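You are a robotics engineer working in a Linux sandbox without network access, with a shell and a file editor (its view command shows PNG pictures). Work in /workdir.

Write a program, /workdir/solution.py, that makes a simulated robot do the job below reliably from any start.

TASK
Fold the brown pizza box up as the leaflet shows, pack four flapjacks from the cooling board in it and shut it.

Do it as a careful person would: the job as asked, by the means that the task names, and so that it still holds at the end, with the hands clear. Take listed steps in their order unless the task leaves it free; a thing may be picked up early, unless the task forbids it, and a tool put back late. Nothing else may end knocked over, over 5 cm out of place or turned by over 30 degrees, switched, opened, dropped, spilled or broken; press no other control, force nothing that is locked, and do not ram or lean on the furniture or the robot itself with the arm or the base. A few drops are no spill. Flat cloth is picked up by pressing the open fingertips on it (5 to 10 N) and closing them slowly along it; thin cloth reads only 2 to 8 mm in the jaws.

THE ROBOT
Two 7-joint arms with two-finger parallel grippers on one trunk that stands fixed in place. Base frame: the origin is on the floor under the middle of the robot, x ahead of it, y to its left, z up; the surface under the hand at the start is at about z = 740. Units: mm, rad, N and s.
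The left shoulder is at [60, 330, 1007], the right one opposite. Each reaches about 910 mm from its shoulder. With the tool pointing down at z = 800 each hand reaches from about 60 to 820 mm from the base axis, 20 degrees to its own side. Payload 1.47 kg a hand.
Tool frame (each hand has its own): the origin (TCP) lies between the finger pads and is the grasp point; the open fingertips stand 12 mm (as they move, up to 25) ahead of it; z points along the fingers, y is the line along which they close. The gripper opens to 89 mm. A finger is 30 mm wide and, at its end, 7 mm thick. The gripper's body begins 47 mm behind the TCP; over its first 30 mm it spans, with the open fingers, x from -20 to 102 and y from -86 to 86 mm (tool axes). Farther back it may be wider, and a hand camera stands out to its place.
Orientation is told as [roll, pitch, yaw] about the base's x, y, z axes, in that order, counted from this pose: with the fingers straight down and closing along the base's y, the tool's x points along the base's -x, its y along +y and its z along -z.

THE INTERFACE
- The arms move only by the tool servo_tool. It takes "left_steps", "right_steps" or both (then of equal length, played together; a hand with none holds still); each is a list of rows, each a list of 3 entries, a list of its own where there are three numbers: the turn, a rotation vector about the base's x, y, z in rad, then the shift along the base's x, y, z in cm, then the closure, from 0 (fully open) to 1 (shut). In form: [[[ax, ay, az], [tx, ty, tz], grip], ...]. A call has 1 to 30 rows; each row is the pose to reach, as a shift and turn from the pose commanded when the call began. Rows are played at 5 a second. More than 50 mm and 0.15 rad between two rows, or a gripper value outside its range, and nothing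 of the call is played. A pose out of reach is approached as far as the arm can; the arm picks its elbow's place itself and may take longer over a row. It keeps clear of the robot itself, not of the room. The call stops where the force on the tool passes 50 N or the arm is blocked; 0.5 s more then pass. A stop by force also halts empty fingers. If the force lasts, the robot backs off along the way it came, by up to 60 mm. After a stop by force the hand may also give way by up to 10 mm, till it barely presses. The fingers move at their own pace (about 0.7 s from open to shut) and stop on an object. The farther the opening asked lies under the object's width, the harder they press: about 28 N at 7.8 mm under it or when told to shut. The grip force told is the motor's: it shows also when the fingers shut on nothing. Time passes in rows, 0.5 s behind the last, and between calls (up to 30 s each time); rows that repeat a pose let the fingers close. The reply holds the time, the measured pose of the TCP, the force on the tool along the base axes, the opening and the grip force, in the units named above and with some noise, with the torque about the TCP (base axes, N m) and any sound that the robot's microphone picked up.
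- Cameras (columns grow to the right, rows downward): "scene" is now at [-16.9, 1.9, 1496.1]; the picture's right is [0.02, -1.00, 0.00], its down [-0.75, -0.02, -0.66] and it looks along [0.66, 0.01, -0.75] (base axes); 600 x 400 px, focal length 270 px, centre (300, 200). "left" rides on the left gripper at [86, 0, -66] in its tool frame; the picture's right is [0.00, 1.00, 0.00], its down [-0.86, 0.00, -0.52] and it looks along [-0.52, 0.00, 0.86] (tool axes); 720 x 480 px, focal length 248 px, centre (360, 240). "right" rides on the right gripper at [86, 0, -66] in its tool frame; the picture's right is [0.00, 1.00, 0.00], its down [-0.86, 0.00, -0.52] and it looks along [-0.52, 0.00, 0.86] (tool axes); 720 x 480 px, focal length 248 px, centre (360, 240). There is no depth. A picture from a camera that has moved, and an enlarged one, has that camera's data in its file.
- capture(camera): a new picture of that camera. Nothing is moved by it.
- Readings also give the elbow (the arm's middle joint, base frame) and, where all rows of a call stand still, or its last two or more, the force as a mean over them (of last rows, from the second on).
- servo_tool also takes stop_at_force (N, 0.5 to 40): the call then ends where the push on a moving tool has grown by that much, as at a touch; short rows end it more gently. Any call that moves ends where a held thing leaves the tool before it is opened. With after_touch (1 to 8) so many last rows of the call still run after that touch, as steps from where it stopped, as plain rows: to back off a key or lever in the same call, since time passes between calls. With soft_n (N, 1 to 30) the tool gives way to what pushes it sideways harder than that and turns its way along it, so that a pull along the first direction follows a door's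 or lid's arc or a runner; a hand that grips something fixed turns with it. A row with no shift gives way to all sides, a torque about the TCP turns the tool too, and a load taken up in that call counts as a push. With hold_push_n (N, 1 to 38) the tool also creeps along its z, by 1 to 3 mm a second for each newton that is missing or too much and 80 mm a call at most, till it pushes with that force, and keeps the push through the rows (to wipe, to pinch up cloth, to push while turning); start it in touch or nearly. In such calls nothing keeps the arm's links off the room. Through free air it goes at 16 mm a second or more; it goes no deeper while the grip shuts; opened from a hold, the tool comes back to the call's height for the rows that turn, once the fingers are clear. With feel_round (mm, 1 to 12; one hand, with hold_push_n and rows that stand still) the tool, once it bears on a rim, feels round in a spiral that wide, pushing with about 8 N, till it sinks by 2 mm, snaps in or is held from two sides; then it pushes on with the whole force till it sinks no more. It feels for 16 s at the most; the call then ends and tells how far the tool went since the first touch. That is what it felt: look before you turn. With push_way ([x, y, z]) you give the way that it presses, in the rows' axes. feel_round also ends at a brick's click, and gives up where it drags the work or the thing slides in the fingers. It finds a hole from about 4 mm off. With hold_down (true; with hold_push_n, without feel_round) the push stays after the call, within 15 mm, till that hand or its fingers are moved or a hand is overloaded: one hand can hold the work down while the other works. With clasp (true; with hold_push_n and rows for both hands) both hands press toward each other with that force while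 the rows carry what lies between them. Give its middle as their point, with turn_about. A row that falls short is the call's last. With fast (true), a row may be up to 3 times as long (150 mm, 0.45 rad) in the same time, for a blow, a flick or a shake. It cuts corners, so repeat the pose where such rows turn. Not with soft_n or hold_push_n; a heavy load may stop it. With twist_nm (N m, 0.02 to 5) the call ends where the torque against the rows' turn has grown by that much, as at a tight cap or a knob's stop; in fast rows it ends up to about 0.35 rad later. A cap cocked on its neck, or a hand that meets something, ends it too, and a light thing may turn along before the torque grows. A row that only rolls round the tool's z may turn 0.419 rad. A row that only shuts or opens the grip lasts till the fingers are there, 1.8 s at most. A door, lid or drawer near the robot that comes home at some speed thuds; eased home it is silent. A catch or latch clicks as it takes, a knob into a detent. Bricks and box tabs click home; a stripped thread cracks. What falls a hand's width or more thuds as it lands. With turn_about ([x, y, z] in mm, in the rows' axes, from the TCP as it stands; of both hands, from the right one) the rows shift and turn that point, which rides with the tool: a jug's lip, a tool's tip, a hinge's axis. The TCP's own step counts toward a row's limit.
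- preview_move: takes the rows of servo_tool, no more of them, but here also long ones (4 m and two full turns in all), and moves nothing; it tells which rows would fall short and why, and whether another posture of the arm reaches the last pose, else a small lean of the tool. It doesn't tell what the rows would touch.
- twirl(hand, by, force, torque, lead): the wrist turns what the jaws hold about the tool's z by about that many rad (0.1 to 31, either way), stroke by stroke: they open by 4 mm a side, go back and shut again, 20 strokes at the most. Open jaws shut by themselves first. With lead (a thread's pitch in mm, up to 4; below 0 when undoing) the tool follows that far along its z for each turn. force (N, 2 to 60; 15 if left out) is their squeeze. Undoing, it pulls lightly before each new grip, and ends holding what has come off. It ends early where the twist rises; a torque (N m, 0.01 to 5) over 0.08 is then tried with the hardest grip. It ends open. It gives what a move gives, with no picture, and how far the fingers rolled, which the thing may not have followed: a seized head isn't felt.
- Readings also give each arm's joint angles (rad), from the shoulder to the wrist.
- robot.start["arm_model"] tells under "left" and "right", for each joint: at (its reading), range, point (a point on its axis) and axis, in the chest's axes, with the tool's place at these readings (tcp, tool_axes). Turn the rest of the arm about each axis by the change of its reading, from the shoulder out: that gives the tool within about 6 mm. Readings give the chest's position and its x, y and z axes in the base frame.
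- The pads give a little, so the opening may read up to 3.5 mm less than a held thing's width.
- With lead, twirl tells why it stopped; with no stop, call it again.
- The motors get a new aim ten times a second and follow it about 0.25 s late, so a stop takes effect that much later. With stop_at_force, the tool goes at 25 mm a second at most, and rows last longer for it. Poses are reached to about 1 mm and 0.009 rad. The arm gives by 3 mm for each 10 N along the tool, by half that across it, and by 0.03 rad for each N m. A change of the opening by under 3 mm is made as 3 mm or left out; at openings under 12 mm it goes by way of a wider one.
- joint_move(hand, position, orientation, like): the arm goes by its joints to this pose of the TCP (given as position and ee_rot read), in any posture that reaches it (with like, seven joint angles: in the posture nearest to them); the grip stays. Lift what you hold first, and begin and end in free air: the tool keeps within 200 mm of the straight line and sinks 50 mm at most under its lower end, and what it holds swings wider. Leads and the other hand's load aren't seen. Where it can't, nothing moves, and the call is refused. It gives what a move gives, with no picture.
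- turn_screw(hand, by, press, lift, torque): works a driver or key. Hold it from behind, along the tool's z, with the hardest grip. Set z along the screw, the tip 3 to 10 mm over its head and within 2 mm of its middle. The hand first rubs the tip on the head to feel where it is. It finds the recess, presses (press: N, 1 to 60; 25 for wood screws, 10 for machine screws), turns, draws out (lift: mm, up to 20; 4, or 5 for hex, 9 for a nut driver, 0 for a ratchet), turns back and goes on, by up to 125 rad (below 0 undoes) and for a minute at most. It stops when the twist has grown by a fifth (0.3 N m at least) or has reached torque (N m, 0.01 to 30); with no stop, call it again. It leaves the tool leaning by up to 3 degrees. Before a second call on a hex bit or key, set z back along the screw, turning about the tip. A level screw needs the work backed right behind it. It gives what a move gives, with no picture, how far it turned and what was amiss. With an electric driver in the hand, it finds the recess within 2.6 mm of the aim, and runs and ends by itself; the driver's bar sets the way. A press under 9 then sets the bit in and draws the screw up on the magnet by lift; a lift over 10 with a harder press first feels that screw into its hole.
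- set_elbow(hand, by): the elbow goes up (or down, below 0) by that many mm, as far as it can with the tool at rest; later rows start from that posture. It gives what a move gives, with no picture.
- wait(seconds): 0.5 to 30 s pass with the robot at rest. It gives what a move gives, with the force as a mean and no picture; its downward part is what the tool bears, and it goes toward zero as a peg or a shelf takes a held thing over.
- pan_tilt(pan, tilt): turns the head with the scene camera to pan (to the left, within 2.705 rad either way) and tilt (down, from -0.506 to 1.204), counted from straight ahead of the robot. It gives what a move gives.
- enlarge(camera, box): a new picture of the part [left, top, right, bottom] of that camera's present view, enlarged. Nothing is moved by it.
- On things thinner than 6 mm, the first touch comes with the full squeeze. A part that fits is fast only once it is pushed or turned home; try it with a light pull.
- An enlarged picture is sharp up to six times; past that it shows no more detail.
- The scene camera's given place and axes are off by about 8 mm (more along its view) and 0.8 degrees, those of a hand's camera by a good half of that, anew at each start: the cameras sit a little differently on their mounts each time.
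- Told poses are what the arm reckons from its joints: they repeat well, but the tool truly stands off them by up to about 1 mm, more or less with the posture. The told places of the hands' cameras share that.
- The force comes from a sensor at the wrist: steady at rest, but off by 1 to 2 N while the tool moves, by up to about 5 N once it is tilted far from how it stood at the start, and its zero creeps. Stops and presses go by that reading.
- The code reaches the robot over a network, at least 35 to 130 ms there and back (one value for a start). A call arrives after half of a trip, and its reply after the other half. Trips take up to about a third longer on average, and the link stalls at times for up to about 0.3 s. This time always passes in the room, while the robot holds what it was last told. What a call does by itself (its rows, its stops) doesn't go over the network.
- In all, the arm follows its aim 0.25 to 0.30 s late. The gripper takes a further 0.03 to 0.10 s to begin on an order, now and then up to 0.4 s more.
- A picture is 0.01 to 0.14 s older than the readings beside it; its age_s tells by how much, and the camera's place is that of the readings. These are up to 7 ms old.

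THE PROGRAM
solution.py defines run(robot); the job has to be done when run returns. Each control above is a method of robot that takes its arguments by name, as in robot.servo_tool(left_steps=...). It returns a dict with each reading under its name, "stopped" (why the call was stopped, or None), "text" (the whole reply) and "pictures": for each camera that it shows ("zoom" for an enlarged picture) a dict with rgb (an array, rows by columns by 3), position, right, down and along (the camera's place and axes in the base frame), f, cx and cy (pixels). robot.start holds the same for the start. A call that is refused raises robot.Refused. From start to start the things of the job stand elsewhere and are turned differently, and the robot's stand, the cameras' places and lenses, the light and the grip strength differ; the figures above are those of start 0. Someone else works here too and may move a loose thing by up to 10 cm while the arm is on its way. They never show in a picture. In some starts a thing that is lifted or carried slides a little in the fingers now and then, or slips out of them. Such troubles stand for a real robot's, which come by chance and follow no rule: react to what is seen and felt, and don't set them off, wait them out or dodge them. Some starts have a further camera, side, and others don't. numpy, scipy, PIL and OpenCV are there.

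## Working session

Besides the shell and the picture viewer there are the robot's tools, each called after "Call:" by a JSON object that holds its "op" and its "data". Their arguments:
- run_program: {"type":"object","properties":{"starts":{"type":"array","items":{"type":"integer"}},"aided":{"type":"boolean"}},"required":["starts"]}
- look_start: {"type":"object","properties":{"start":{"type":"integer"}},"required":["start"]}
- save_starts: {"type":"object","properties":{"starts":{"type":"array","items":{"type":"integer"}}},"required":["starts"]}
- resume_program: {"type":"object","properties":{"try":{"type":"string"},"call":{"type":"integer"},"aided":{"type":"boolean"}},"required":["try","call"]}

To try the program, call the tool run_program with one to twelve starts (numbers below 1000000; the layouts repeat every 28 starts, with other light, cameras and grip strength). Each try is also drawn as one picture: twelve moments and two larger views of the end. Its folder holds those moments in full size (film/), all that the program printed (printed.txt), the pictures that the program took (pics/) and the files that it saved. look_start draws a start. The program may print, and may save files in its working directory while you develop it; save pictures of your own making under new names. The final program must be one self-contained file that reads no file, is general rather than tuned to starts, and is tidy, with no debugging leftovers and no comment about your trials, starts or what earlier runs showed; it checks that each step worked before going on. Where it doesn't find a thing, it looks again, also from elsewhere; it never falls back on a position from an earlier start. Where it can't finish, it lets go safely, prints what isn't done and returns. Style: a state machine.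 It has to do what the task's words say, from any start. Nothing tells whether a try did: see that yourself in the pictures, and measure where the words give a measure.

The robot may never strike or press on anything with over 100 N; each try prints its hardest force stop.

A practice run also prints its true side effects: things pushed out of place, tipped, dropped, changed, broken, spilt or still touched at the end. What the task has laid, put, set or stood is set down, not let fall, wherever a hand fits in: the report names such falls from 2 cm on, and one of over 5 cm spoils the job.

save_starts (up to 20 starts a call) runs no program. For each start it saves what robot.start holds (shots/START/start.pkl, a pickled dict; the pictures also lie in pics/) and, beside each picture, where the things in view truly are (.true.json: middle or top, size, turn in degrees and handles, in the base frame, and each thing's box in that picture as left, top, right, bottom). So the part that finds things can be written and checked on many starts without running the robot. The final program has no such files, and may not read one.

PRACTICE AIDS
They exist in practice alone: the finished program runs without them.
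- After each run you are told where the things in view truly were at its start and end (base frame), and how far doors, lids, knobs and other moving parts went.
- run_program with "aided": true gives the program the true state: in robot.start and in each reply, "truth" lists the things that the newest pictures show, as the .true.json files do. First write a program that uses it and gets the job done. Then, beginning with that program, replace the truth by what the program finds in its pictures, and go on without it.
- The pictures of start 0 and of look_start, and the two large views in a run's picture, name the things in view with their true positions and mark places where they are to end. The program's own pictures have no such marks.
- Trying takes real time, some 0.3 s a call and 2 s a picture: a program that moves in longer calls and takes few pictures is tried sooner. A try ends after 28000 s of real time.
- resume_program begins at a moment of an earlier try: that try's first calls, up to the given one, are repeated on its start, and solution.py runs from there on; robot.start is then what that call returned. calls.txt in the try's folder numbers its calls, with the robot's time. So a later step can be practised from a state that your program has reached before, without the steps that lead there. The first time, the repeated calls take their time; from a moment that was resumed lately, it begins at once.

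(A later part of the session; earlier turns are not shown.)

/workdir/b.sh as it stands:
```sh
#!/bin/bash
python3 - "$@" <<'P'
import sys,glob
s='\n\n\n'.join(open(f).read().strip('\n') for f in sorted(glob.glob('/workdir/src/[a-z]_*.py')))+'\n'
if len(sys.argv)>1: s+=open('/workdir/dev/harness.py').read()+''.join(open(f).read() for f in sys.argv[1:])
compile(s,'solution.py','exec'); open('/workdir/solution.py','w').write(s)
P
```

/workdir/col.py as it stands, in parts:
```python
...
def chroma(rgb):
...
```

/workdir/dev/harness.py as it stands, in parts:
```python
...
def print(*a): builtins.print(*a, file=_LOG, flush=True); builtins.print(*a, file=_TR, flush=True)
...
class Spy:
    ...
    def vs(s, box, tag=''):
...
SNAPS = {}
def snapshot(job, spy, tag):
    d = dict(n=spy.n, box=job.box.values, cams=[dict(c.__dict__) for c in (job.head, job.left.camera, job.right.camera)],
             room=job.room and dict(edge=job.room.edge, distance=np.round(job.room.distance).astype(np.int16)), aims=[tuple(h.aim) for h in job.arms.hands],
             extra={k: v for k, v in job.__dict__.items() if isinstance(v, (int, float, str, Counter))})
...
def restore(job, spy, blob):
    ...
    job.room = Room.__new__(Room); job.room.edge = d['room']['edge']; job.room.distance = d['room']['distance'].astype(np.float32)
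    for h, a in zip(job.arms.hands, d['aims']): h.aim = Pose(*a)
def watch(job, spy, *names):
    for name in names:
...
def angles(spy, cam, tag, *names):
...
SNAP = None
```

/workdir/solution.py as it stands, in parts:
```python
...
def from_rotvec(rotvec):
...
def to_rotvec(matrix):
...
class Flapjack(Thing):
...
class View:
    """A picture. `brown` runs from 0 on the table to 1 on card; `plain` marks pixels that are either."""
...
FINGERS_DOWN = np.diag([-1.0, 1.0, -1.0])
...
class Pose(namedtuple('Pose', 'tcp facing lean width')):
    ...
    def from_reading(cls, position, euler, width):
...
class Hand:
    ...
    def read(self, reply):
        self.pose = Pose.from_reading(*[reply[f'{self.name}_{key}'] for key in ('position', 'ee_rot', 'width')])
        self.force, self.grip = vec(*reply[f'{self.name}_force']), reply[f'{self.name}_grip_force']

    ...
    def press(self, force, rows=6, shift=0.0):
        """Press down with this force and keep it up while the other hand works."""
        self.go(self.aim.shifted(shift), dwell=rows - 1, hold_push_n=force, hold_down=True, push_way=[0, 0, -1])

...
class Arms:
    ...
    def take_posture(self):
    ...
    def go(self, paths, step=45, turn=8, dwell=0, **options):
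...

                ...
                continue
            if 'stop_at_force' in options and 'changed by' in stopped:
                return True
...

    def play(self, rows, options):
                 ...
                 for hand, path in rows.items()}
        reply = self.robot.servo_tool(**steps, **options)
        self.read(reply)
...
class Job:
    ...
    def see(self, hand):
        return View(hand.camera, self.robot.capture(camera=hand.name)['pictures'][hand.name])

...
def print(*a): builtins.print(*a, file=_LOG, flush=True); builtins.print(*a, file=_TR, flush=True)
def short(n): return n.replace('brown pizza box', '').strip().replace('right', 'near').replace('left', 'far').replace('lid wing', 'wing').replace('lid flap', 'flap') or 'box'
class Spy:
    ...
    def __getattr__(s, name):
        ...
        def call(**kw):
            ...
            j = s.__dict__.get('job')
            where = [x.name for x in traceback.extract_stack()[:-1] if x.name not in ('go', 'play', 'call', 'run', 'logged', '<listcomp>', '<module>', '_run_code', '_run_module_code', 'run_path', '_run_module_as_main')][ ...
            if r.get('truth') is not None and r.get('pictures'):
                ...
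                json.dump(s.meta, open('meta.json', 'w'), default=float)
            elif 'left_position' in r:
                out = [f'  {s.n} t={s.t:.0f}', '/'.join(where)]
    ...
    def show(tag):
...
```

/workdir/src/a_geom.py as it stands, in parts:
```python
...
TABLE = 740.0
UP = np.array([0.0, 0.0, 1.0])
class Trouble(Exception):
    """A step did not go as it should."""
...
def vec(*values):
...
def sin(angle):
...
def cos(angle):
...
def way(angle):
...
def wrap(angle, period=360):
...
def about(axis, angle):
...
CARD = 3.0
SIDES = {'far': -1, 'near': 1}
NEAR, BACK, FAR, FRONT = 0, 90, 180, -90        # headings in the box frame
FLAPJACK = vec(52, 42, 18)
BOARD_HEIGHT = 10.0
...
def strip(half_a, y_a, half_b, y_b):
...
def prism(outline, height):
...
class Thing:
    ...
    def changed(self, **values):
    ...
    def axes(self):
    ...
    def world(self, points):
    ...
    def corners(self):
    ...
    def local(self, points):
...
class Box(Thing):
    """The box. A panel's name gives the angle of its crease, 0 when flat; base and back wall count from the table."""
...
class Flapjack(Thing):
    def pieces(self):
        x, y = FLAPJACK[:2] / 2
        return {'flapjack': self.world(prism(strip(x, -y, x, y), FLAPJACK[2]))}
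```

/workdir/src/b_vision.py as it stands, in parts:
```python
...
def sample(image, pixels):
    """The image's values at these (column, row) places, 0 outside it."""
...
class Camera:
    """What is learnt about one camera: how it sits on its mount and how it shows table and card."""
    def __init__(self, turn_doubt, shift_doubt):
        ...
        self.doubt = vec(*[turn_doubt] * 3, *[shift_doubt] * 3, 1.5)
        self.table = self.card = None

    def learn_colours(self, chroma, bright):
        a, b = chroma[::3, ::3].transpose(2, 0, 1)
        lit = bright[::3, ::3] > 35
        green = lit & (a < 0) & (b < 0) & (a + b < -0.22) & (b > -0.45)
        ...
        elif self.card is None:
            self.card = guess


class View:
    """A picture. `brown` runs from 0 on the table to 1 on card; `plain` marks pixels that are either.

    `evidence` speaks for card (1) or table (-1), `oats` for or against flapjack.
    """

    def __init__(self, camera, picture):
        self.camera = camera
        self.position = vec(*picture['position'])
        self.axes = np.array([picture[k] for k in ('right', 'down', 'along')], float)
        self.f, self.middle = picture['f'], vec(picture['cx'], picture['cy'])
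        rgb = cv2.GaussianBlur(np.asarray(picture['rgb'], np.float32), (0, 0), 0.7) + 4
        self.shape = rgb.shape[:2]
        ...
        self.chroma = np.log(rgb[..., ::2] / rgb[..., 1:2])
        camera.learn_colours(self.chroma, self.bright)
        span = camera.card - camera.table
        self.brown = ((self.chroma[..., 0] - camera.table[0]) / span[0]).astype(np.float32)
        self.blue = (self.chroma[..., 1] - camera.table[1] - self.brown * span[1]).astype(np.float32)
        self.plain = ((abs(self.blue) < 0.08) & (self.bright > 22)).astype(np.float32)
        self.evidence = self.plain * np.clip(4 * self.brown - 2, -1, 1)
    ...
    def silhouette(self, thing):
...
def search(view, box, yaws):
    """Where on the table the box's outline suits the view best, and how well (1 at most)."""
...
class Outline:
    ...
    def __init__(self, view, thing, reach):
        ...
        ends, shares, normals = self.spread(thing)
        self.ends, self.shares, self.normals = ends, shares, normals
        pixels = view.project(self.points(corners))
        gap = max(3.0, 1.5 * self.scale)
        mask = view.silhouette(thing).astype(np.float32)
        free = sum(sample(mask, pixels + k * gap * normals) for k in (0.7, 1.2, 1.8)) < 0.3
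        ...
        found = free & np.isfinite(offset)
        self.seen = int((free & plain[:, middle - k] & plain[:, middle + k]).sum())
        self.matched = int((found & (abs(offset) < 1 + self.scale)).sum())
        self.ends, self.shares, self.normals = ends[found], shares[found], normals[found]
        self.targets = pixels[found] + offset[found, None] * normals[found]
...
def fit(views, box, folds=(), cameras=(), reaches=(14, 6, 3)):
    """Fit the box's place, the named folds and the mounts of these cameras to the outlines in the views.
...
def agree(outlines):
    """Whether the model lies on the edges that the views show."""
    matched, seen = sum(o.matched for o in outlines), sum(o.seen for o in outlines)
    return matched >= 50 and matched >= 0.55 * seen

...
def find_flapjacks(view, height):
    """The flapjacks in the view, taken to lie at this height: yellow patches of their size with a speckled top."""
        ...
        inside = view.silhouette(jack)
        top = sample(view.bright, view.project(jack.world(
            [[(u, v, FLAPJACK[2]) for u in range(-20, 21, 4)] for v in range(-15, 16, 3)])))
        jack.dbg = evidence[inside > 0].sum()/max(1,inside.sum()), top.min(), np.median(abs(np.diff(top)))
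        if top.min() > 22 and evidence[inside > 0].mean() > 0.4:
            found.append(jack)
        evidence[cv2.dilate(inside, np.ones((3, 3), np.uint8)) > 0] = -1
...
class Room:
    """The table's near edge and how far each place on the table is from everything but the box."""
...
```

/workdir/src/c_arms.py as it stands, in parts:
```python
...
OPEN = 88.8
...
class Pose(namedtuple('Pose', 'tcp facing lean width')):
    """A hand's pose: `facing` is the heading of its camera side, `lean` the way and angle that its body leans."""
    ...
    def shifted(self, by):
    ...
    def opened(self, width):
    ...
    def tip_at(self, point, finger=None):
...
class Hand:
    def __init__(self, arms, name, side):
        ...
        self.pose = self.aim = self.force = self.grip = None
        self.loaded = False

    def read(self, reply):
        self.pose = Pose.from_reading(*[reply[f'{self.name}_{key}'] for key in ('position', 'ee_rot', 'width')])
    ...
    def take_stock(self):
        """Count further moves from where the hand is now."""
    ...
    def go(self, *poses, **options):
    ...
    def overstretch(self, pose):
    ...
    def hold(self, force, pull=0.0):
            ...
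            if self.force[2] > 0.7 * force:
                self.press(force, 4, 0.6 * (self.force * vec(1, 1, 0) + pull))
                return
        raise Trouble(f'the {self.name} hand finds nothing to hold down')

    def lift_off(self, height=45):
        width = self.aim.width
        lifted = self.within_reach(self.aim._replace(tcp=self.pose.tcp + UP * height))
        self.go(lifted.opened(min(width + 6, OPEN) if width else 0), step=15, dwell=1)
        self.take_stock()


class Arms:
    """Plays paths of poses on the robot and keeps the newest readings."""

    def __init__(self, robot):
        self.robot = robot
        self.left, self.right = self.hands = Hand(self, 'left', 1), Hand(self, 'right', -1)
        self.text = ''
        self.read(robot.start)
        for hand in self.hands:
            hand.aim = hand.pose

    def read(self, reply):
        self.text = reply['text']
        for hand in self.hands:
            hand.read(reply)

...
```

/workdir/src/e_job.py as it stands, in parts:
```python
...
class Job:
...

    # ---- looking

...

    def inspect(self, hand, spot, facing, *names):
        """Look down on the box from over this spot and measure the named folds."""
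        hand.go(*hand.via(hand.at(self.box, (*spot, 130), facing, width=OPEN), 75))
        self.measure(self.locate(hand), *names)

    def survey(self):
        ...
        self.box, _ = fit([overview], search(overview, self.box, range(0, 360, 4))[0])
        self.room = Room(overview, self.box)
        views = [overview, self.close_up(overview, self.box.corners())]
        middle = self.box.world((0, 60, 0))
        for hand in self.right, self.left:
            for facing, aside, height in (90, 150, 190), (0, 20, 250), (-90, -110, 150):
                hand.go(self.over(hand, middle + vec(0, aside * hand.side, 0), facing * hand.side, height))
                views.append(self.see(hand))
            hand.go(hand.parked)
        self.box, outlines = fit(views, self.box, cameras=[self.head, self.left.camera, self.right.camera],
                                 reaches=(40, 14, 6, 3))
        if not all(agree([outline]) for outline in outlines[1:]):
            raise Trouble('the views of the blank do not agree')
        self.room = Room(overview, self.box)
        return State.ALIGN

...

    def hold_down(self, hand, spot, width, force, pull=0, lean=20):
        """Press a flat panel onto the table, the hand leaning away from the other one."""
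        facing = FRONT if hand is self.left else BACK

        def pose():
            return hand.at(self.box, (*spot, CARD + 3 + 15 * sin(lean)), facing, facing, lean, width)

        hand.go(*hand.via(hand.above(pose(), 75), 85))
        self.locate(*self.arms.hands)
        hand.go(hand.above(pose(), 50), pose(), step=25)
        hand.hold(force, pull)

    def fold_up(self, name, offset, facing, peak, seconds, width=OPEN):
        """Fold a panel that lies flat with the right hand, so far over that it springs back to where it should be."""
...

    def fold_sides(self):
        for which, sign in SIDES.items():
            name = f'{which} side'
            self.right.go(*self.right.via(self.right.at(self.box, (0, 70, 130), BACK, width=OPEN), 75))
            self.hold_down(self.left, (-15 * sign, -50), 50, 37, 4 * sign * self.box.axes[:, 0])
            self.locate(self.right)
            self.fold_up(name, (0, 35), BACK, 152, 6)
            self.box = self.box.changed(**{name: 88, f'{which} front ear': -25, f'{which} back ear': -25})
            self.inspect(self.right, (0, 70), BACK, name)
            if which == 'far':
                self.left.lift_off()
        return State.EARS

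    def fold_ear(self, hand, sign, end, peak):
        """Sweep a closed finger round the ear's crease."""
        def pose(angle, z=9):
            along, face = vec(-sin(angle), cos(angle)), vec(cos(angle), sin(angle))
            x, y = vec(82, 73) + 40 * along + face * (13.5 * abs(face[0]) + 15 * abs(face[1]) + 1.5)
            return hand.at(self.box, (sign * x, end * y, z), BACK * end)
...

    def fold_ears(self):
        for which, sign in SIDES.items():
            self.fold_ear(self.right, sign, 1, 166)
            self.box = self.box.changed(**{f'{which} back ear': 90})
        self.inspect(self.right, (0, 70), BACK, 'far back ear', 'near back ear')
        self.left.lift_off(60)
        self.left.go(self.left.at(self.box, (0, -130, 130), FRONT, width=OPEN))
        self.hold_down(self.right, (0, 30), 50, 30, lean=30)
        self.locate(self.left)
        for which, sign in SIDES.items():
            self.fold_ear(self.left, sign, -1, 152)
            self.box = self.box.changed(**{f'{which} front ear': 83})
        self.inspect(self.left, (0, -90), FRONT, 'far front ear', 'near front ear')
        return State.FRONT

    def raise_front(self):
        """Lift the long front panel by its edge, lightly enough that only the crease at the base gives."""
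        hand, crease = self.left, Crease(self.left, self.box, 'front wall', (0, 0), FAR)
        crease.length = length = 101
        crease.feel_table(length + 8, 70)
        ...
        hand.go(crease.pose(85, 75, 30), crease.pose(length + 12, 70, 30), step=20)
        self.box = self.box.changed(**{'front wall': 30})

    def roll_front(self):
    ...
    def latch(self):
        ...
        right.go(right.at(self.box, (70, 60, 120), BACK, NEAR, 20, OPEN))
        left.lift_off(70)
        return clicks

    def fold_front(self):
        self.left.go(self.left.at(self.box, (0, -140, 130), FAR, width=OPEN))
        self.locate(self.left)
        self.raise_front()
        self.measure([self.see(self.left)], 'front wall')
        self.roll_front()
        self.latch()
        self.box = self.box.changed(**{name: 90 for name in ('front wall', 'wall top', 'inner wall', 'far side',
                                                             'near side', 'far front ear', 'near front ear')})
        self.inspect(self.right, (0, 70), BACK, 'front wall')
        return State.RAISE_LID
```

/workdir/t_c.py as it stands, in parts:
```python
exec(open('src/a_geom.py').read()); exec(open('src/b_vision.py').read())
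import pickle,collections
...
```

```bash
cd /workdir; python3 - <<'P'
p='src/b_vision.py'; s=open(p).read()
def rep(a,b):
    global s
    assert s.count(a)==1,a
    s=s.replace(a,b)
rep('''        self.table = self.card = None

    def learn_colours(self, chroma, bright):
''','''        self.table = self.card = None
        self.settled = False

    def guess_colours(self, chroma, bright):
''')
rep('''            self.card = guess

''','''            self.card = guess

    def settle_colours(self, views, box):
        """Take the colours for good from the blank and the table round it."""
        card, table = [], []
        for view in views:
            if view.camera is self:
                inside, lit = view.silhouette(box), view.bright > 35
                around = cv2.dilate(inside, np.ones((41, 41), np.uint8))
                card.append(view.chroma[(inside > 0) & lit])
                table.append(view.chroma[(around > inside) & lit & (view.evidence < -0.5)])
        self.card, self.table = np.median(np.vstack(card), 0), np.median(np.vstack(table), 0)
        self.settled = True

''')
rep('''        camera.learn_colours(self.chroma, self.bright)
''','''        self.darkest = rgb.min(2)
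        if not camera.settled:
            camera.guess_colours(self.chroma, self.bright)
''')
rep('''        self.blue = (self.chroma[..., 1] - camera.table[1] - self.brown * span[1]).astype(np.float32)
        self.plain = ((abs(self.blue) < 0.08)''','''        blue = self.chroma[..., 1] - camera.table[1] - self.brown * span[1]
        self.plain = ((abs(blue) < 0.08)''')
rep('''        top = sample(view.bright, view.project''','''        top = sample(view.darkest, view.project''')
rep('''        jack.dbg = evidence[inside > 0].sum()/max(1,inside.sum()), top.min(), np.median(abs(np.diff(top)))
        if top.min() > 22 and evidence[inside > 0].mean() > 0.4:
''','''        if top.min() > 15 and np.median(abs(np.diff(top))) > 3 and evidence[inside > 0].mean() > 0.4:
''')
rep('''        self.ends, self.shares, self.normals = ends, shares, normals
''','''        self.ends, self.shares, self.normals = ends, shares, normals
        run = abs((corners[ends[:, 1]] - corners[ends[:, 0]]) @ thing.axes)
        ways = np.stack([run[:, 0] > run[:, 1], run[:, 0] <= run[:, 1]], 1)
''')
rep('''        self.seen = int((free & plain[:, middle - k] & plain[:, middle + k]).sum())
        self.matched = int((found & (abs(offset) < 1 + self.scale)).sum())
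''','''        self.seen = ways[free & plain[:, middle - k] & plain[:, middle + k]].sum(0)
        self.matched = ways[found & (abs(offset) < 1 + 1.5 * self.scale)].sum(0)
''')
rep('''    """Whether the model lies on the edges that the views show."""''','''    """Whether the model lies on the edges that the views show, on those across it as on those along it."""''')
rep('''    return matched >= 50 and matched >= 0.55 * seen''','''    return matched.sum() >= 40 and all(matched >= 0.5 * seen - 3)''')
open(p,'w').write(s)

p='src/c_arms.py'; s=open(p).read()
rep('''        self.loaded = False

''','''        self.holding = self.loaded = False

''')
rep('''                self.press(force, 4, 0.6 * (self.force * vec(1, 1, 0) + pull))
''','''                self.press(force, 4, 0.6 * (self.force * vec(1, 1, 0) + pull))
                self.holding = True
''')
rep('''    def lift_off(self, height=45):
        width = self.aim.width
''','''    def lift_off(self, height=45):
        width, self.holding = self.aim.width, False
''')
rep('''        self.take_stock()


class Arms:''','''        self.take_stock()

    def let_go(self):
        """Set down or release whatever the hand has, wherever it is, and draw back along the fingers."""
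        self.take_stock()
        carries, self.loaded, self.holding = self.loaded and self.grip > 1.5, False, False
        if carries:
            self.go(self.aim.shifted(UP * (TABLE - self.aim.tip()[2])), step=2, stop_at_force=3)
        if self.pose.width > 3:
            self.go(self.aim.opened(min(self.pose.width + (10 if carries else 26), OPEN)), dwell=2)
        if self.aim.tip()[2] < TABLE + 110:
            self.go(self.within_reach(self.aim.shifted(-45 * self.aim.axes[:, 2])), step=15)

    def park(self):
        self.go(self.above(self.aim, 150), self.parked)


class Arms:''')
open(p,'w').write(s)

p='src/d_plans.py'; s=open(p).read().rstrip('\n')+'''


def lid_point(back, lid, radius, off=0.0):
    """The (y, z) that lies this far along the lid and this far off its outer face, with its creases at these angles."""
    hinge = vec(76.5 + 48.1 * cos(back), CARD / 2 + 48.1 * sin(back))
    return hinge + radius * vec(cos(back + lid), sin(back + lid)) + off * vec(sin(back + lid), -cos(back + lid))


def flap_point(lid, flap, radius, off=CARD / 2):
    """The same for the flap, with the back wall upright."""
    return lid_point(90, lid, 143.1) + lid_point(90, lid + flap, radius, off) - lid_point(90, 0, 0)


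class Grasp:
    """A way for a hand to take a flapjack: across which of its sides, and with how much lean about the closing axis."""

    def __init__(self, hand, jack, quarter):
        self.jack, self.facing = jack, wrap(jack['yaw'] + 90 * quarter)
        self.span = FLAPJACK[1 - quarter % 2]
        self.lean = next((lean for lean in range(41) if hand.overstretch(self.over(jack, 40, lean)) < -4), math.inf)

    def over(self, jack, height, lean=None):
        """The open hand with its lowest corner this high over the flapjack's underside."""
        lean = self.lean if lean is None else lean
        facing = self.facing + jack['yaw'] - self.jack['yaw']
        tip = jack.world((0, 0, height + 15 * sin(lean)))
        return Pose(tip, facing, -lean * way(facing), self.span + 16).tip_at(tip)

    def cost(self, others):
        pads = [self.jack.world((0, 0, 0)) + side * (self.span / 2 + 12) * way(self.facing + 90) for side in (-1, 1)]
        crowded = any(all(abs(other.local(pad))[:2] < FLAPJACK[:2] / 2 + 10) for other in others for pad in pads)
        return self.lean + 0.6 * self.span + abs(self.facing - 70) / 40 + 100 * (crowded or abs(self.facing) > 130)
'''
open(p,'w').write(s)
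P
cat > /tmp/e_new.py <<'P'
# ---------------------------------------------------------------- the job

State = Enum('State', 'SURVEY ALIGN SIDES EARS FRONT RAISE_LID LID_FLAPS PACK SHUT RECOVER DONE')

WORK = {
    State.SURVEY: 'finding the flat box',
    State.SIDES: 'folding the sides up',
    State.EARS: 'folding the ears in',
    State.FRONT: 'rolling the front wall over',
    State.RAISE_LID: 'raising the back wall and lid',
    State.LID_FLAPS: "folding the lid's wings and flap",
    State.PACK: 'packing the four flapjacks',
    State.SHUT: 'shutting the box',
}
TRIES = 4
FLAPJACKS = 4
SLOTS = (-1, -28), (1, -28), (-1, 31), (1, 31)      # side and y of each flapjack's place in the tray
EARS = [f'{which} {end} ear' for end in ('back', 'front') for which in SIDES]


class Job:
    def __init__(self, robot):
        self.robot = robot
        self.arms = Arms(robot)
        self.left, self.right = self.arms.hands
        self.head = Camera(0.8, 8)
        self.box = self.place = Box()
        self.room = None
        self.pending = State.SURVEY

    def run(self):
        steps = {State.SURVEY: self.survey, State.ALIGN: self.align, State.SIDES: self.fold_sides,
                 State.EARS: self.fold_ears, State.FRONT: self.fold_front, State.RAISE_LID: self.raise_lid,
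                 State.LID_FLAPS: self.fold_lid_flaps, State.PACK: self.pack, State.SHUT: self.shut,
                 State.RECOVER: self.recover}
        state, failures = State.SURVEY, Counter()
        while state is not State.DONE:
            if state in WORK:
                self.pending = state
            try:
                state = steps[state]()
            except (Trouble, self.robot.Refused) as trouble:
                print(f'While {WORK[self.pending]}: {trouble}.')
                failures[self.pending] += 1
                if failures[self.pending] > TRIES + FLAPJACKS * (self.pending is State.PACK):
                    return self.give_up()
                state = State.RECOVER
        print('The box is folded, packed and shut.')

    def give_up(self):
        self.clear_hands()
        print('Not done:', '; '.join(text for state, text in WORK.items() if state.value >= self.pending.value))

    def clear_hands(self):
        for action in Hand.let_go, Hand.park:
            for hand in self.right, self.left:
                try:
                    action(hand)
                except (Trouble, self.robot.Refused) as trouble:
                    print(f'While drawing the {hand.name} hand back: {trouble}.')

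    def recover(self):
        """Let go, find the box afresh and see how far it is folded."""
        self.clear_hands()
        if self.pending is State.SURVEY:
            return State.SURVEY
        overview = self.overview()
        self.box, _ = fit([overview], search(overview, self.box, range(0, 360, 4))[0])
        views = [self.close_up(overview, self.box.corners())]
        for hand in self.right, self.left:
            hand.go(self.over(hand, self.box.world((0, 40, 0)), 90 * hand.side, 230))
            views.append(self.see(hand))
            hand.go(hand.parked)
        for _ in range(2):
            self.box, outlines = fit(views, self.box)
            self.measure(views, *FOLDS[self.pending])
        if not agree(fit(views, self.box)[1]):
            raise Trouble('the box is not found')
        self.room = Room(overview, self.box)
        return State.ALIGN

P
python3 - <<'P'
old=open('/workdir/src/e_job.py').read()
a=old.index('    # ---- looking'); s=open('/tmp/e_new.py').read()+old[a:].rstrip('\n')+'\n'
def rep(a,b):
    global s
    assert s.count(a)==1,a
    s=s.replace(a,b)
rep('''for which in SIDES]


class Job''','''for which in SIDES]
FOLDS = {
    State.SIDES: ('far side', 'near side', *EARS),
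    State.EARS: ('far side', 'near side', *EARS),
    State.FRONT: ('front wall', 'wall top', 'inner wall'),
    State.RAISE_LID: ('back wall', 'lid'),
    State.LID_FLAPS: ('back wall', 'far wing', 'near wing', 'flap'),
    State.PACK: ('back wall',),
    State.SHUT: ('back wall', 'lid', 'flap'),
}


class Job''')
rep('''    def inspect(self, hand, spot, facing, *names):
        """Look down on the box from over this spot and measure the named folds."""
        hand.go(*hand.via(hand.at(self.box, (*spot, 130), facing, width=OPEN), 75))
        self.measure(self.locate(hand), *names)
''','''    def assume(self, angle, *names):
        self.box = self.box.changed(**dict.fromkeys(names, angle))

    def hover(self, hand, spot, facing, height=130):
        hand.go(*hand.via(hand.at(self.box, (*spot, height), facing, width=OPEN), 75))

    def check(self, hand, least, *names):
        """Measure the named folds with this hand's camera and make sure that they stand at this angle or more."""
        self.measure([self.see(hand)], *names)
        for name in names:
            if self.box[name] < least:
                raise Trouble(f'the {name} stands at only {self.box[name]:.0f} degrees')

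    def in_place(self, along_x, along_y, turn):
        return (abs(self.box['x'] - self.place['x']) < along_x and abs(self.box['y'] - self.place['y']) < along_y
                and abs(wrap(self.box['yaw'] - WORK_YAW)) < turn)
''')
rep('''        self.room = Room(overview, self.box)
        return State.ALIGN

    # ---- sliding the blank to its place

    def align(self):
        for _ in range(8):
            route = plan_route(self.room, self.box, -90)
            off = route[-1].world((0, 0, 0)) - self.box.world((0, 0, 0))
            if abs(off[0]) < 9 and abs(off[1]) < 15 and abs(wrap(self.box['yaw'] - WORK_YAW)) < 4:
                return State.SIDES
            self.slide([self.box] + route)
        raise Trouble('the blank does not come to its place')
''','''        for camera in cameras:
            camera.settle_colours(views, self.box)
        self.room = Room(overview, self.box)
        self.pending = State.SIDES
        return State.ALIGN

    # ---- moving the box to its place

    def align(self):
        """Slide the flat blank, or drag the finished tray, to where both arms can work on it."""
        tray = self.pending.value > State.FRONT.value
        for _ in range(8):
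            route = plan_route(self.room, self.box, -60 if tray else -90)
            self.place = route[-1]
            if self.in_place(9, 15, 4):
                return self.pending
            (self.drag if tray else self.slide)([self.box] + route)
        raise Trouble('the box does not come to its place')

    def on_front_wall(self, place, height=30, width=0.0, tilt=0):
        """The left hand astride the front wall, with the tray tipped forward by this angle."""
        point = vec(0, -78, 0) + about((1, 0, 0), tilt) @ vec(0, 5, height)
        return self.left.at(place, point, FAR, FRONT, tilt, width)

    def pinch_front(self):
        left = self.left
        if left.holding:
            return
        left.go(*left.via(self.on_front_wall(self.box, 120, OPEN), 85))
        self.locate(*self.arms.hands)
        left.go(self.on_front_wall(self.box, 70, 36), self.on_front_wall(self.box, 30, 36), step=25)
        left.go(self.on_front_wall(self.box), dwell=4)
        left.holding = True
        if not 6 < left.pose.width < 13:
            raise Trouble('the left fingers miss the front wall')

    def release_front(self):
        self.left.go(self.left.aim.opened(30), dwell=2)
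        self.left.lift_off(60)

    def drag(self, route):
        self.hover(self.right, (0, 200), BACK, 200)
        self.pinch_front()
        self.right.go(self.right.parked)
        self.left.go(*[self.on_front_wall(place) for place in route[2:]], step=20, turn=5, dwell=2)
        self.box = route[-1]
        self.hover(self.right, (0, 200), BACK, 200)
        self.locate(self.right)
''')
rep('''        self.box, outlines = fit(views, self.box, cameras=[self.head, self.left.camera, self.right.camera],
                                 reaches=(40, 14, 6, 3))
''','''        cameras = [self.head, self.left.camera, self.right.camera]
        self.box, outlines = fit(views, self.box, cameras=cameras, reaches=(40, 14, 6, 3))
''')
rep('''    def hold_down(self, hand, spot, width, force, pull=0, lean=20):
        """Press a flat panel onto the table, the hand leaning away from the other one."""
        facing = FRONT if hand is self.left else BACK
''','''    def hold_down(self, hand, spot, width, force, pull=0, lean=20):
        """Press a flat panel onto the table, the hand leaning away from the other one."""
        if hand.holding:
            return
        facing = FRONT if hand is self.left else BACK
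''')
rep('''        self.locate(*self.arms.hands)
        hand.go(hand.above(pose(), 50), pose(), step=25)
''','''        self.locate(*self.arms.hands)
        if not self.in_place(20, 40, 8):
            raise Trouble('the box has left its place')
        hand.go(hand.above(pose(), 50), pose(), step=25)
''')
a=s.index('    def fold_sides(self):'); b=s.index('    def fold_ear(self')
s=s[:a]+'''    def fold_sides(self):
        for which, sign in SIDES.items():
            name = f'{which} side'
            if self.box[name] >= 70:
                continue
            if self.left.holding:
                self.left.lift_off()
            self.hover(self.right, (0, 70), BACK)
            self.hold_down(self.left, (-15 * sign, -50), 50, 37, 4 * sign * self.box.axes[:, 0])
            self.locate(self.right)
            self.fold_up(name, (0, 35), BACK, 152, 6)
            self.assume(87, name)
            self.assume(-25, f'{which} front ear', f'{which} back ear')
            self.hover(self.right, (0, 70), BACK)
            self.check(self.right, 70, name)
        return State.EARS

'''+s[b:]
a=s.index('    def fold_ears(self):'); b=s.index('    def raise_front(self')
s=s[:a]+'''    def fold_ears(self):
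        for end, sign, peak, hand, holder, spot in (('back', 1, 166, self.right, self.left, (-15, -50)),
                                                    ('front', -1, 152, self.left, self.right, (0, 30))):
            names = {f'{which} {end} ear': side for which, side in SIDES.items() if self.box[f'{which} {end} ear'] < 65}
            if not names:
                continue
            if hand.holding:
                hand.lift_off(60)
            self.hover(hand, (0, 110 * sign), BACK * sign)
            self.hold_down(holder, spot, 50, 30, lean=25 - 5 * sign)
            self.locate(hand)
            for side in names.values():
                self.fold_ear(hand, side, sign, peak)
            self.assume(88, *names)
            self.hover(hand, (0, 80 * sign), BACK * sign)
            self.check(hand, 65, *names)
        return State.FRONT

'''+s[b:]
rep('''        self.box = self.box.changed(**{'front wall': 30})
''','''        self.assume(30, 'front wall')
''')
rep('''        left.lift_off(70)
        return clicks
''','''        left.lift_off(70)
''')
a=s.index('    def fold_front(self):')
s=s[:a]+'''    def fold_front(self):
        left = self.left
        self.hover(left, (0, -140), FAR)
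        self.hold_down(self.right, (0, 30), 50, 30, lean=30)
        self.locate(left)
        if self.box['front wall'] < 15:
            self.raise_front()
            self.check(left, 15, 'front wall')
        self.roll_front()
        self.latch()
        self.assume(90, *FOLDS[State.FRONT], 'far side', 'near side', 'far front ear', 'near front ear')
        self.hover(self.right, (0, 70), BACK)
        self.check(self.right, 80, *FOLDS[State.FRONT])
        self.pending = State.RAISE_LID
        return State.ALIGN

    # ---- folding the lid

    def behind(self, point, lean=55):
        """The right hand, shut and leaning back, with its fingertips at this (y, z)."""
        return self.right.at(self.box, (0, *point), FAR, BACK, lean)

    def swing_lid(self, bend):
        """Hold the tray, get a finger under the lid, stand the back wall up and bend the lid forward by this angle."""
        left, right = self.left, self.right
        self.hover(right, (0, 200), BACK, 200)
        self.pinch_front()
        end = 143 if self.box['flap'] > 30 else 183
        slope = self.box['back wall']
        reach = lid_point(slope, 0, end)[0]
        self.arms.go({left: [self.on_front_wall(self.box, tilt=12 if slope < 10 else 0)],
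                      right: [self.behind((reach + 70, 150), 30), self.behind((reach + 45, 40))]}, turn=6)
        height = max(14, lid_point(slope - 10, 0, end)[1] - 10)
        right.go(self.behind((reach + 35, height)), self.behind((reach - 24, height)), step=20)

        def pushing(back, lid=0):
            return self.behind(lid_point(back, lid, np.interp(back, [20, 80], [end - 23, 122]), 8))

        start = max(20, slope)
        self.arms.go({left: [self.on_front_wall(self.box)], right: [pushing(start)]}, step=10, turn=3)
        right.go(*[pushing(back) for back in np.linspace(start, 90, 5)], pushing(90, bend / 2), pushing(90, bend),
                 step=22, dwell=10)
        right.go(pushing(90, 5), pushing(65, 5), pushing(40), self.behind(lid_point(33, 0, end + 60), 45), step=30)
        self.assume(45, 'back wall')
        self.assume(bend / 3, 'lid')

    def raise_lid(self):
        """Crease the back wall up, then lay the lid back on the table, where its wings and flap can be folded."""
        right = self.right
        self.swing_lid(6)
        right.go(right.at(self.box, (0, 300, 260), BACK, width=OPEN))
        self.check(right, 25, 'back wall')

        def pressing(back, radius):
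            return self.behind(lid_point(back, 0, radius, -6), 30)

        right.go(*[pressing(*at) for at in ((65, 230), (60, 165), (45, 165), (30, 165), (15, 150), (1, 135))],
                 step=30, dwell=25)
        right.go(pressing(20, 150), pressing(40, 165), step=30)
        self.release_front()
        self.assume(18, 'back wall')
        self.assume(0, 'lid')
        return State.LID_FLAPS

    def hold_lid(self, spot, width, pull, lean=20):
        if self.left.holding:
            self.left.lift_off(60)
            self.assume(12, 'back wall')
        self.hover(self.right, (0, 260), BACK, 150)
        self.measure([self.see(self.right)], 'back wall')
        self.hold_down(self.left, spot, width, 37, self.box.axes @ pull, lean)
        self.assume(0, 'back wall', 'lid')
        self.locate(self.right)

    def fold_lid_flaps(self):
        for which, sign in SIDES.items():
            name = f'{which} wing'
            if self.box[name] < 80:
                self.hold_lid((-15 * sign, 152), 50, vec(4 * sign, 0, 0))
                self.fold_up(name, (0, 222), BACK, 165, 6)
                self.assume(92, name)
                self.hover(self.right, (0, 260), BACK)
                self.check(self.right, 80, name)
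        if self.box['flap'] < 50:
            self.hold_lid((20, 170), 0, vec(0, 4, 0), 25)
            self.fold_up('flap', (-25, 0), FAR, 120, 5, 45)
            self.assume(68, 'flap')
            self.hover(self.right, (0, 290), FAR)
            self.check(self.right, 50, 'flap')
        if self.left.holding:
            self.left.lift_off(90)
            self.assume(15, 'back wall')
        return State.PACK

    # ---- packing

    def in_tray(self, jack):
        return all(abs(self.box.local(jack.world((0, 0, 0)))[:2]) < 75)

    def packed(self):
        """Look into the tray, and find the box anew on the way."""
        self.hover(self.left, (0, -10), FRONT)
        self.measure([self.see(self.left)], 'back wall')
        view, = self.locate(self.left)
        return [jack for jack in find_flapjacks(view, CARD) if self.in_tray(jack)]

    def loose(self, wanted):
        """Look for this many flapjacks outside the box: with the head, then from two places with the left hand."""
        left, found = self.left, []
        left.park()
        middle = vec(self.room.edge + 250, self.box['y'] + 280, TABLE)
        for facing in None, 90, 0:
            if facing is None:
                view = self.close_up(self.overview(), middle + vec((-250, 280, 0), (280, -250, 0), (-250, -250, 0)))
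            else:
                left.go(self.over(left, middle, facing, 260))
                view = self.see(left)
            found += [jack for jack in find_flapjacks(view, BOARD_HEIGHT)
                      if jack['x'] > self.room.edge and not self.in_tray(jack) and not jack.near(found, 35)]
            if len(found) >= wanted:
                break
        if not found:
            raise Trouble('no more flapjacks are found')
        return sorted(found, key=lambda jack: math.dist((jack['x'], jack['y']), left.shoulder[:2]))

    def pick(self, jack, others):
        """Take the flapjack up gently. Returns the grasp."""
        left = self.left
        for _ in range(3):
            grasp = min((Grasp(left, jack, quarter) for quarter in range(4)), key=lambda g: g.cost(others))
            if grasp.lean == math.inf:
                raise Trouble('a flapjack is out of reach')
            left.go(*left.via(left.within_reach(grasp.over(jack, 85)), 100))
            seen = jack.near(find_flapjacks(self.see(left), BOARD_HEIGHT), 35)
            if not seen:
                raise Trouble('a flapjack is not where it was')
            before, jack = jack, seen[0].changed(yaw=jack['yaw'] + wrap(seen[0]['yaw'] - jack['yaw'], 180))
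            if jack.near([before], 12) and abs(jack['yaw'] - before['yaw']) < 20:
                break
        left.go(grasp.over(jack, 35), grasp.over(jack, 6), step=20)
        left.go(grasp.over(jack, -BOARD_HEIGHT - 3), step=2, stop_at_force=3)
        left.go(left.aim._replace(tcp=left.pose.tcp + 3 * UP).opened(grasp.span + 4), dwell=2)
        left.go(left.aim.opened(grasp.span - 2.8), dwell=3)
        if left.grip < 1.5:
            raise Trouble('the fingers close on nothing')
        left.loaded = True
        left.go(left.within_reach(left.aim.shifted(UP * 28)), step=10)
        return grasp

    def put(self, grasp, side, y):
        """Carry the flapjack low over the table to the front of the tray, then over its wall and set it down."""
        left = self.left

        def pose(x, y, height):
            return left.at(self.box, (x, y, height + 3 + 15 * sin(grasp.lean)), FRONT, BACK, grasp.lean, left.aim.width)

        x = side * (9 + grasp.span / 2)
        gate = pose(x, -135, 38)
        corner = gate.shifted(vec(0, max(0, left.aim.tcp[1] - gate.tcp[1]), 0))
        corner = corner.shifted(vec(np.clip(left.aim.tcp[0] - gate.tcp[0], 0, 80), 0, 0))
        left.go(corner, gate, pose(x, -120, 64), pose(x, y, 64), step=35)
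        self.locate(left)
        if left.grip < 1.5:
            raise Trouble('the flapjack has slipped out')
        left.go(pose(x, y, 55), pose(x, y, CARD + 12), step=15)
        left.go(pose(x, y, CARD - 4), step=1.2, stop_at_force=3)
        left.loaded = False
        left.go(left.aim.opened(grasp.span + 6), dwell=2)
        left.go(left.aim.shifted(-60 * left.aim.axes[:, 2]), step=20)

    def pack(self):
        self.right.park()
        packed, loose = self.packed(), []
        while len(packed) < FLAPJACKS:
            loose = loose or self.loose(FLAPJACKS - len(packed))
            taken = [self.box.local(jack.world((0, 0, 0)))[:2] for jack in packed]
            side, y = max(SLOTS, key=lambda slot: min([50] + [math.dist((30 * slot[0], slot[1]), at) for at in taken]))
            self.put(self.pick(loose.pop(), loose), side, y)
            before, packed = packed, self.packed()
            if len(packed) <= len(before):
                raise Trouble('the flapjack is not in the tray')
        return State.SHUT

    # ---- shutting

    def straddling(self, point, lean):
        """The right hand, open, with its outer pad at this (y, z) behind the back wall."""
        return self.right.at(self.box, (0, *point), FAR, BACK, lean, OPEN, BACK)

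    def closing(self, lid):
        """The right hand backing the back wall with one finger while the other holds the lid at this angle."""
        pad = vec(79.5, 38)
        clear = (pad - lid_point(90, 0, 0)) @ vec(cos(lid), sin(lid)) - CARD / 2
        return self.straddling(pad, math.degrees(math.acos(clear / OPEN)) - lid)

    def guiding(self, point):
        """The left hand, shut and leaning forward, with the back of its fingertips at this (y, z)."""
        return self.left.at(self.box, (0, point[0] - 7 * cos(55), point[1] - 7 * sin(55)), FAR, FRONT, 55)

    def shut(self):
        """Bring the lid down with the right hand while the left stops the tray and guides the flap in."""
        left, right = self.left, self.right
        if self.box['lid'] < 7:
            self.swing_lid(27)
        if left.holding:
            self.release_front()
        self.hover(left, (0, -130), FRONT, 150)
        self.measure([self.see(left)], 'back wall', 'lid')
        self.locate(left)
        stop = [self.guiding((-90, 42)), self.guiding((-79, 42))]
        left.go(self.guiding((-110, 90)), *stop, step=25)
        right.go(*right.via(self.straddling((290, 60), 55), 150), self.straddling((230, 45), 65))
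        right.go(self.straddling((79.5, 38), 65), self.closing(68), step=15, turn=4, dwell=1)
        left.go(self.guiding((-105, 50)), self.guiding(flap_point(68, 65, 33, 14)), step=15)
        left.go(*[self.guiding(flap_point(68, flap, 33)) for flap in (70, 80, 90, 100, 108)], step=6, dwell=1)
        for lid, flap, radius in (73, 103, 26), (79, 99, 15):
            self.arms.go({left: [self.guiding(flap_point(lid, flap, radius))], right: [self.closing(lid)]},
                         step=5, turn=2.3, dwell=1)
        left.go(self.guiding((-95, 66)), *stop, step=15)
        right.go(self.closing(93), turn=2, dwell=20)
        right.go(*[right.aim.shifted(self.box.axes @ by) for by in ((0, 10, 10), (0, 30, 100))], step=10)
        left.go(self.guiding((-115, 60)), self.guiding((-130, 130)), step=25)
        self.assume(90, 'back wall', 'lid', 'flap')
        self.hover(right, (0, 110), BACK, 150)
        self.robot.wait(seconds=4)
        self.locate(right)
        self.check(right, 82, 'back wall', 'lid')
        for hand in self.arms.hands:
            hand.park()
        return State.DONE


def run(robot):
    Job(robot).run()
'''
open('/workdir/src/e_job.py','w').write(s)
p='/workdir/src/a_geom.py'; s=open(p).read()
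rep('''        return {'flapjack': self.world(prism(strip(x, -y, x, y), FLAPJACK[2]))}
''','''        return {'flapjack': self.world(prism(strip(x, -y, x, y), FLAPJACK[2]))}

    def near(self, others, distance):
        return [other for other in others if math.hypot(other['x'] - self['x'], other['y'] - self['y']) < distance]
''')
open(p,'w').write(s)
P
cat > dev/r4.py <<'P'
def run(robot):
    spy = Spy(robot); job = spy.job = Job(spy)
    def measure(views, *names):
        job.box = job.box.changed(**{n: t['now'] for n, t in spy.fresh.items() if 'now' in t and n in names})
    if TRUTH: job.measure = measure
    watch(job, spy, 'locate', 'measure')
    for name in ('survey', 'align', 'fold_sides', 'fold_ears', 'fold_front', 'raise_lid', 'fold_lid_flaps', 'pack', 'shut', 'recover'):
        def staged(_f=getattr(job, name), _n=name):
            job.state = _n; spy.wait(seconds=0.5); tag = _n
            while tag in SNAPS: tag += ':'
            if job.room: snapshot(job, spy, tag)
            print('==', tag, spy.n, 't=%.0f' % spy.t)
            if _n == 'recover':
                job.troubles = getattr(job, 'troubles', 0) + 1
                if job.troubles > MAX_TROUBLES: raise SystemExit
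            return _f()
        setattr(job, name, staged)
    def packed(_f=job.packed):
        r = _f(); print('  packed', [job.box.local(j.world((0, 0, 0)))[:2].round() for j in r], 'true', [(job.box.local(t['centre']).round(), round(wrap(t['yaw'] - job.box['yaw'], 180)), t['tilt']) for t in spy.jacks if abs(job.box.local(t['centre'])).max() < 90]); return r
    job.packed = packed
    try:
        if SNAP:
            restore(job, spy, SNAP[1]); first = getattr(job, SNAP[0]); job.survey = first
            pending = job.pending
            def start(): job.pending = pending; return first()
            job.survey = start
        job.run()
    except (Exception, SystemExit):
        print(traceback.format_exc()[-600:])
    job.overview(); spy.vs(job.box, 'end')
    print({k: v['now'] for k, v in spy.parts.items() if 'now' in v})
TRUTH = True; MAX_TROUBLES = 1
P
python3 - <<'P'
p='/workdir/dev/harness.py'; s=open(p).read()
s=s.replace("aims=[tuple(h.aim) for h in job.arms.hands],","aims=[tuple(h.aim) for h in job.arms.hands], place=job.place.values, pending=job.pending.name, holding=[h.holding for h in job.arms.hands],")
s=s.replace("    for h, a in zip(job.arms.hands, d['aims']): h.aim = Pose(*a)\n","    for h, a, k in zip(job.arms.hands, d['aims'], d['holding']): h.aim = Pose(*a); h.holding = k\n    job.place = Box(**d['place']); job.pending = State[d['pending']]; job.troubles = 0\n")
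open(p,'w').write(s)
P
./b.sh dev/r4.py && python3 -m pyflakes solution.py 2>&1 | head; wc -l solution.py
```

```text
python3.13: No module named pyflakes
1524 solution.py
```

```bash
cd /workdir; cat > mock.py <<'P'
import subprocess,sys,pickle,json,traceback
subprocess.run(['./b.sh']); exec(open('solution.py').read())
np.set_printoptions(precision=1, suppress=True, linewidth=200)
class Mock:
    class Refused(Exception): pass
    def __init__(s,start):
        s.start=start; s.t=0; s.P={h:[vec(*start[h+'_position']),FINGERS_DOWN.copy(),88.8] for h in ('left','right')}; s.F={'left':0,'right':0}; s.gap=(1e9,)
    def reply(s,stopped=None):
        r=dict(stopped=stopped,text='click click')
        for h,(p,R,w) in s.P.items():
            r.update({h+'_position':p,h+'_ee_rot':Rotation.from_matrix(R@FINGERS_DOWN).as_euler('xyz'),h+'_width':max(w,9) if h=='left' and any(x.name in('pinch_front','roll_front') for x in traceback.extract_stack()) else w,h+'_force':[0,0,s.F[h]],h+'_grip_force':5})
        return r
    def servo_tool(s,**k):
        tr={}
        for h in s.P:
            rows=k.get(h+'_steps')
            if not rows: continue
            assert len(rows)<=30; p,R,w=s.P[h]; a=np.zeros(3);b=np.eye(3); tr[h]=[]
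            for rv,t,g in rows:
                assert np.linalg.norm(vec(*t)*10-a)<50 and np.linalg.norm(to_rotvec(from_rotvec(rv)@b.T))<0.15,(rv,t)
                a,b=vec(*t)*10,from_rotvec(rv); tr[h].append((p+a,b@R,88.8*(1-g)))
                q=Pose.from_reading(p+a,Rotation.from_matrix(b@R@FINGERS_DOWN).as_euler('xyz'),88.8*(1-g)); o=getattr(job.arms,h).overstretch(q)
                if o>3 or abs(q.facing)>131 or q.tip()[2]<733: print('  pose',h,'over %.0f facing %.0f z %.0f'%(o,q.facing,q.tip()[2]),where())
            s.P[h]=list(tr[h][-1]); s.F[h]=k.get('hold_push_n',0); n=len(rows)
        def pts(p,R,w): return np.array([(0,y*w/2,20) for y in(-1,1)]+[(x,y*(48+38*w/88.8),-60) for x in(-15,15) for y in(-1,0,1)]+[(x,y,z) for x in(-45,45) for y in(-40,40) for z in(-110,-160,-210,-260)]+[(102,y,-70) for y in(-40,40)])@R.T+p
        for i in range(n):
            A,B=[pts(*(tr[h][i] if h in tr else s.P[h])) for h in s.P]; d=np.linalg.norm(A[:,None]-B,axis=2).min()
            if d<45: print('  close %.0f'%d,where()); break
        s.t+=n*0.2+0.7
        return s.reply('changed by' if 'stop_at_force' in k else None)
    def wait(s,seconds): s.t+=seconds; return s.reply()
    def pan_tilt(s,**k): return s.reply()
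    def joint_move(s,hand,position,orientation,like): s.P[hand][:2]=vec(*position),Rotation.from_euler('xyz',orientation).as_matrix()@FINGERS_DOWN; return s.reply()
def where(): return '/'.join('%s:%d'%(x.name,x.lineno) for x in traceback.extract_stack() if x.name not in('where','go','play','servo_tool','run','<module>'))[-90:]
for st in map(int,sys.argv[1:]):
    d=pickle.load(open(f'shots/{st}/start.pkl','rb')); T=json.load(open(f'shots/{st}/pics/000_scene.true.json'))['things']
    m=Mock(d); job=Job(m); t=[x for x in T if x['name']=='brown pizza box'][0]
    J=[Flapjack(x=x['centre'][0],y=x['centre'][1],yaw=x['yaw'],z=10) for x in T if x['name']=='flapjack']; IN=[]
    def survey():
        job.arms.take_posture(); job.box=Box(x=t['centre'][0],y=t['centre'][1],yaw=t['yaw']); job.room=Room(View(job.head,d['pictures']['scene']),job.box); job.pending=State.SIDES; return State.ALIGN
    job.survey=survey; job.see=lambda h:None; job.locate=lambda *h,**k:[None for _ in h]; job.measure=lambda *a:None
    job.overview=lambda:None; job.close_up=lambda *a:None
    find_flapjacks=lambda v,z:list(IN) if z==CARD else list(J)
    def put(g,side,y,_f=job.put):
        _f(g,side,y); J.remove(g.jack); p=job.box.world((30*side,y,0)); IN.append(Flapjack(x=p[0],y=p[1],z=3)); print('  put',side,y,g.span,g.lean,round(g.facing))
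    job.put=put
    def rec(): raise SystemExit
    job.recover=rec
    try: job.run()
    except SystemExit: pass
    print(st,'t=%.0f'%m.t,job.box['x'],job.box['y'])
P
python3 mock.py 2 3 19 2>&1 | uniq -c | tail -60
```

```text
      1   close 36 fold_lid_flaps:1275/fold_up:1080
      1   put -1 -28 52.0 29 1
      1   put 1 -28 52.0 12 8
      1   put -1 31 42.0 0 88
      1   put 1 31 42.0 0 95
      1 The box is folded, packed and shut.
      1 3 t=567 508.5 40.0
      1   pose left over -184 facing 88 z 733 align:977/slide:1037
      1   pose left over -181 facing 84 z 733 align:977/slide:1037
      1   pose left over -190 facing 84 z 733 align:977/slide:1037
      1   pose left over -199 facing 84 z 733 align:977/slide:1037
      3   pose left over -208 facing 84 z 733 align:977/slide:1037
      1   pose right over -200 facing -92 z 733 align:977/slide:1037
      1   pose right over -216 facing -94 z 733 align:977/slide:1037
      1   pose right over -232 facing -96 z 733 align:977/slide:1037
      1   pose right over -242 facing -96 z 733 align:977/slide:1037
      1   pose right over -252 facing -96 z 733 align:977/slide:1037
      1   pose right over -261 facing -96 z 733 align:977/slide:1037
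      1   close 44 fold_sides:1093/fold_up:1067
      1   close 44 fold_sides:1093/fold_up:1070
      1   close 44 fold_sides:1093/fold_up:1067
      1   close 44 fold_sides:1093/fold_up:1070
      1   close 44 fold_front:1199/latch:1176
      1   close 18 fold_front:1199/latch:1187
      1   close 36 fold_lid_flaps:1269/fold_up:1065/feel_table:756
      1   close 40 fold_lid_flaps:1269/fold_up:1065/feel_table:757
      1   close 41 fold_lid_flaps:1269/fold_up:1066/lean_on_edge:767
      1   close 37 fold_lid_flaps:1269/fold_up:1067
      1   close 29 fold_lid_flaps:1269/fold_up:1070
      1   close 38 fold_lid_flaps:1269/fold_up:1073
      1   close 29 fold_lid_flaps:1269/fold_up:1074
      2   close 41 fold_lid_flaps:1269/fold_up:1078
      2   close 41 fold_lid_flaps:1269/fold_up:1079
      1   close 41 fold_lid_flaps:1269/fold_up:1080
      1   close 36 fold_lid_flaps:1269/fold_up:1065/feel_table:756
      1   close 40 fold_lid_flaps:1269/fold_up:1065/feel_table:757
      1   close 41 fold_lid_flaps:1269/fold_up:1066/lean_on_edge:767
      1   close 37 fold_lid_flaps:1269/fold_up:1067
      1   close 29 fold_lid_flaps:1269/fold_up:1070
      1   close 38 fold_lid_flaps:1269/fold_up:1073
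      1   close 29 fold_lid_flaps:1269/fold_up:1074
      2   close 41 fold_lid_flaps:1269/fold_up:1078
      2   close 41 fold_lid_flaps:1269/fold_up:1079
      1   close 41 fold_lid_flaps:1269/fold_up:1080
      1   close 37 fold_lid_flaps:1275/fold_up:1065/feel_table:756
      1   close 42 fold_lid_flaps:1275/fold_up:1065/feel_table:757
      1   close 44 fold_lid_flaps:1275/fold_up:1066/lean_on_edge:767
      1   close 27 fold_lid_flaps:1275/fold_up:1067
      1   close 21 fold_lid_flaps:1275/fold_up:1070
      1   close 35 fold_lid_flaps:1275/fold_up:1073
      1   close 45 fold_lid_flaps:1275/fold_up:1074
      2   close 28 fold_lid_flaps:1275/fold_up:1078
      1   close 28 fold_lid_flaps:1275/fold_up:1079
      1   close 36 fold_lid_flaps:1275/fold_up:1080
      1   put -1 -28 52.0 10 -6
      1   put 1 -28 42.0 0 92
      1   put -1 31 42.0 0 82
      1   put 1 31 42.0 0 88
      1 The box is folded, packed and shut.
      1 19 t=565 510.5 -60.0
```

```bash
cd /workdir; ./b.sh dev/r4.py
```

```text
(no output)
```

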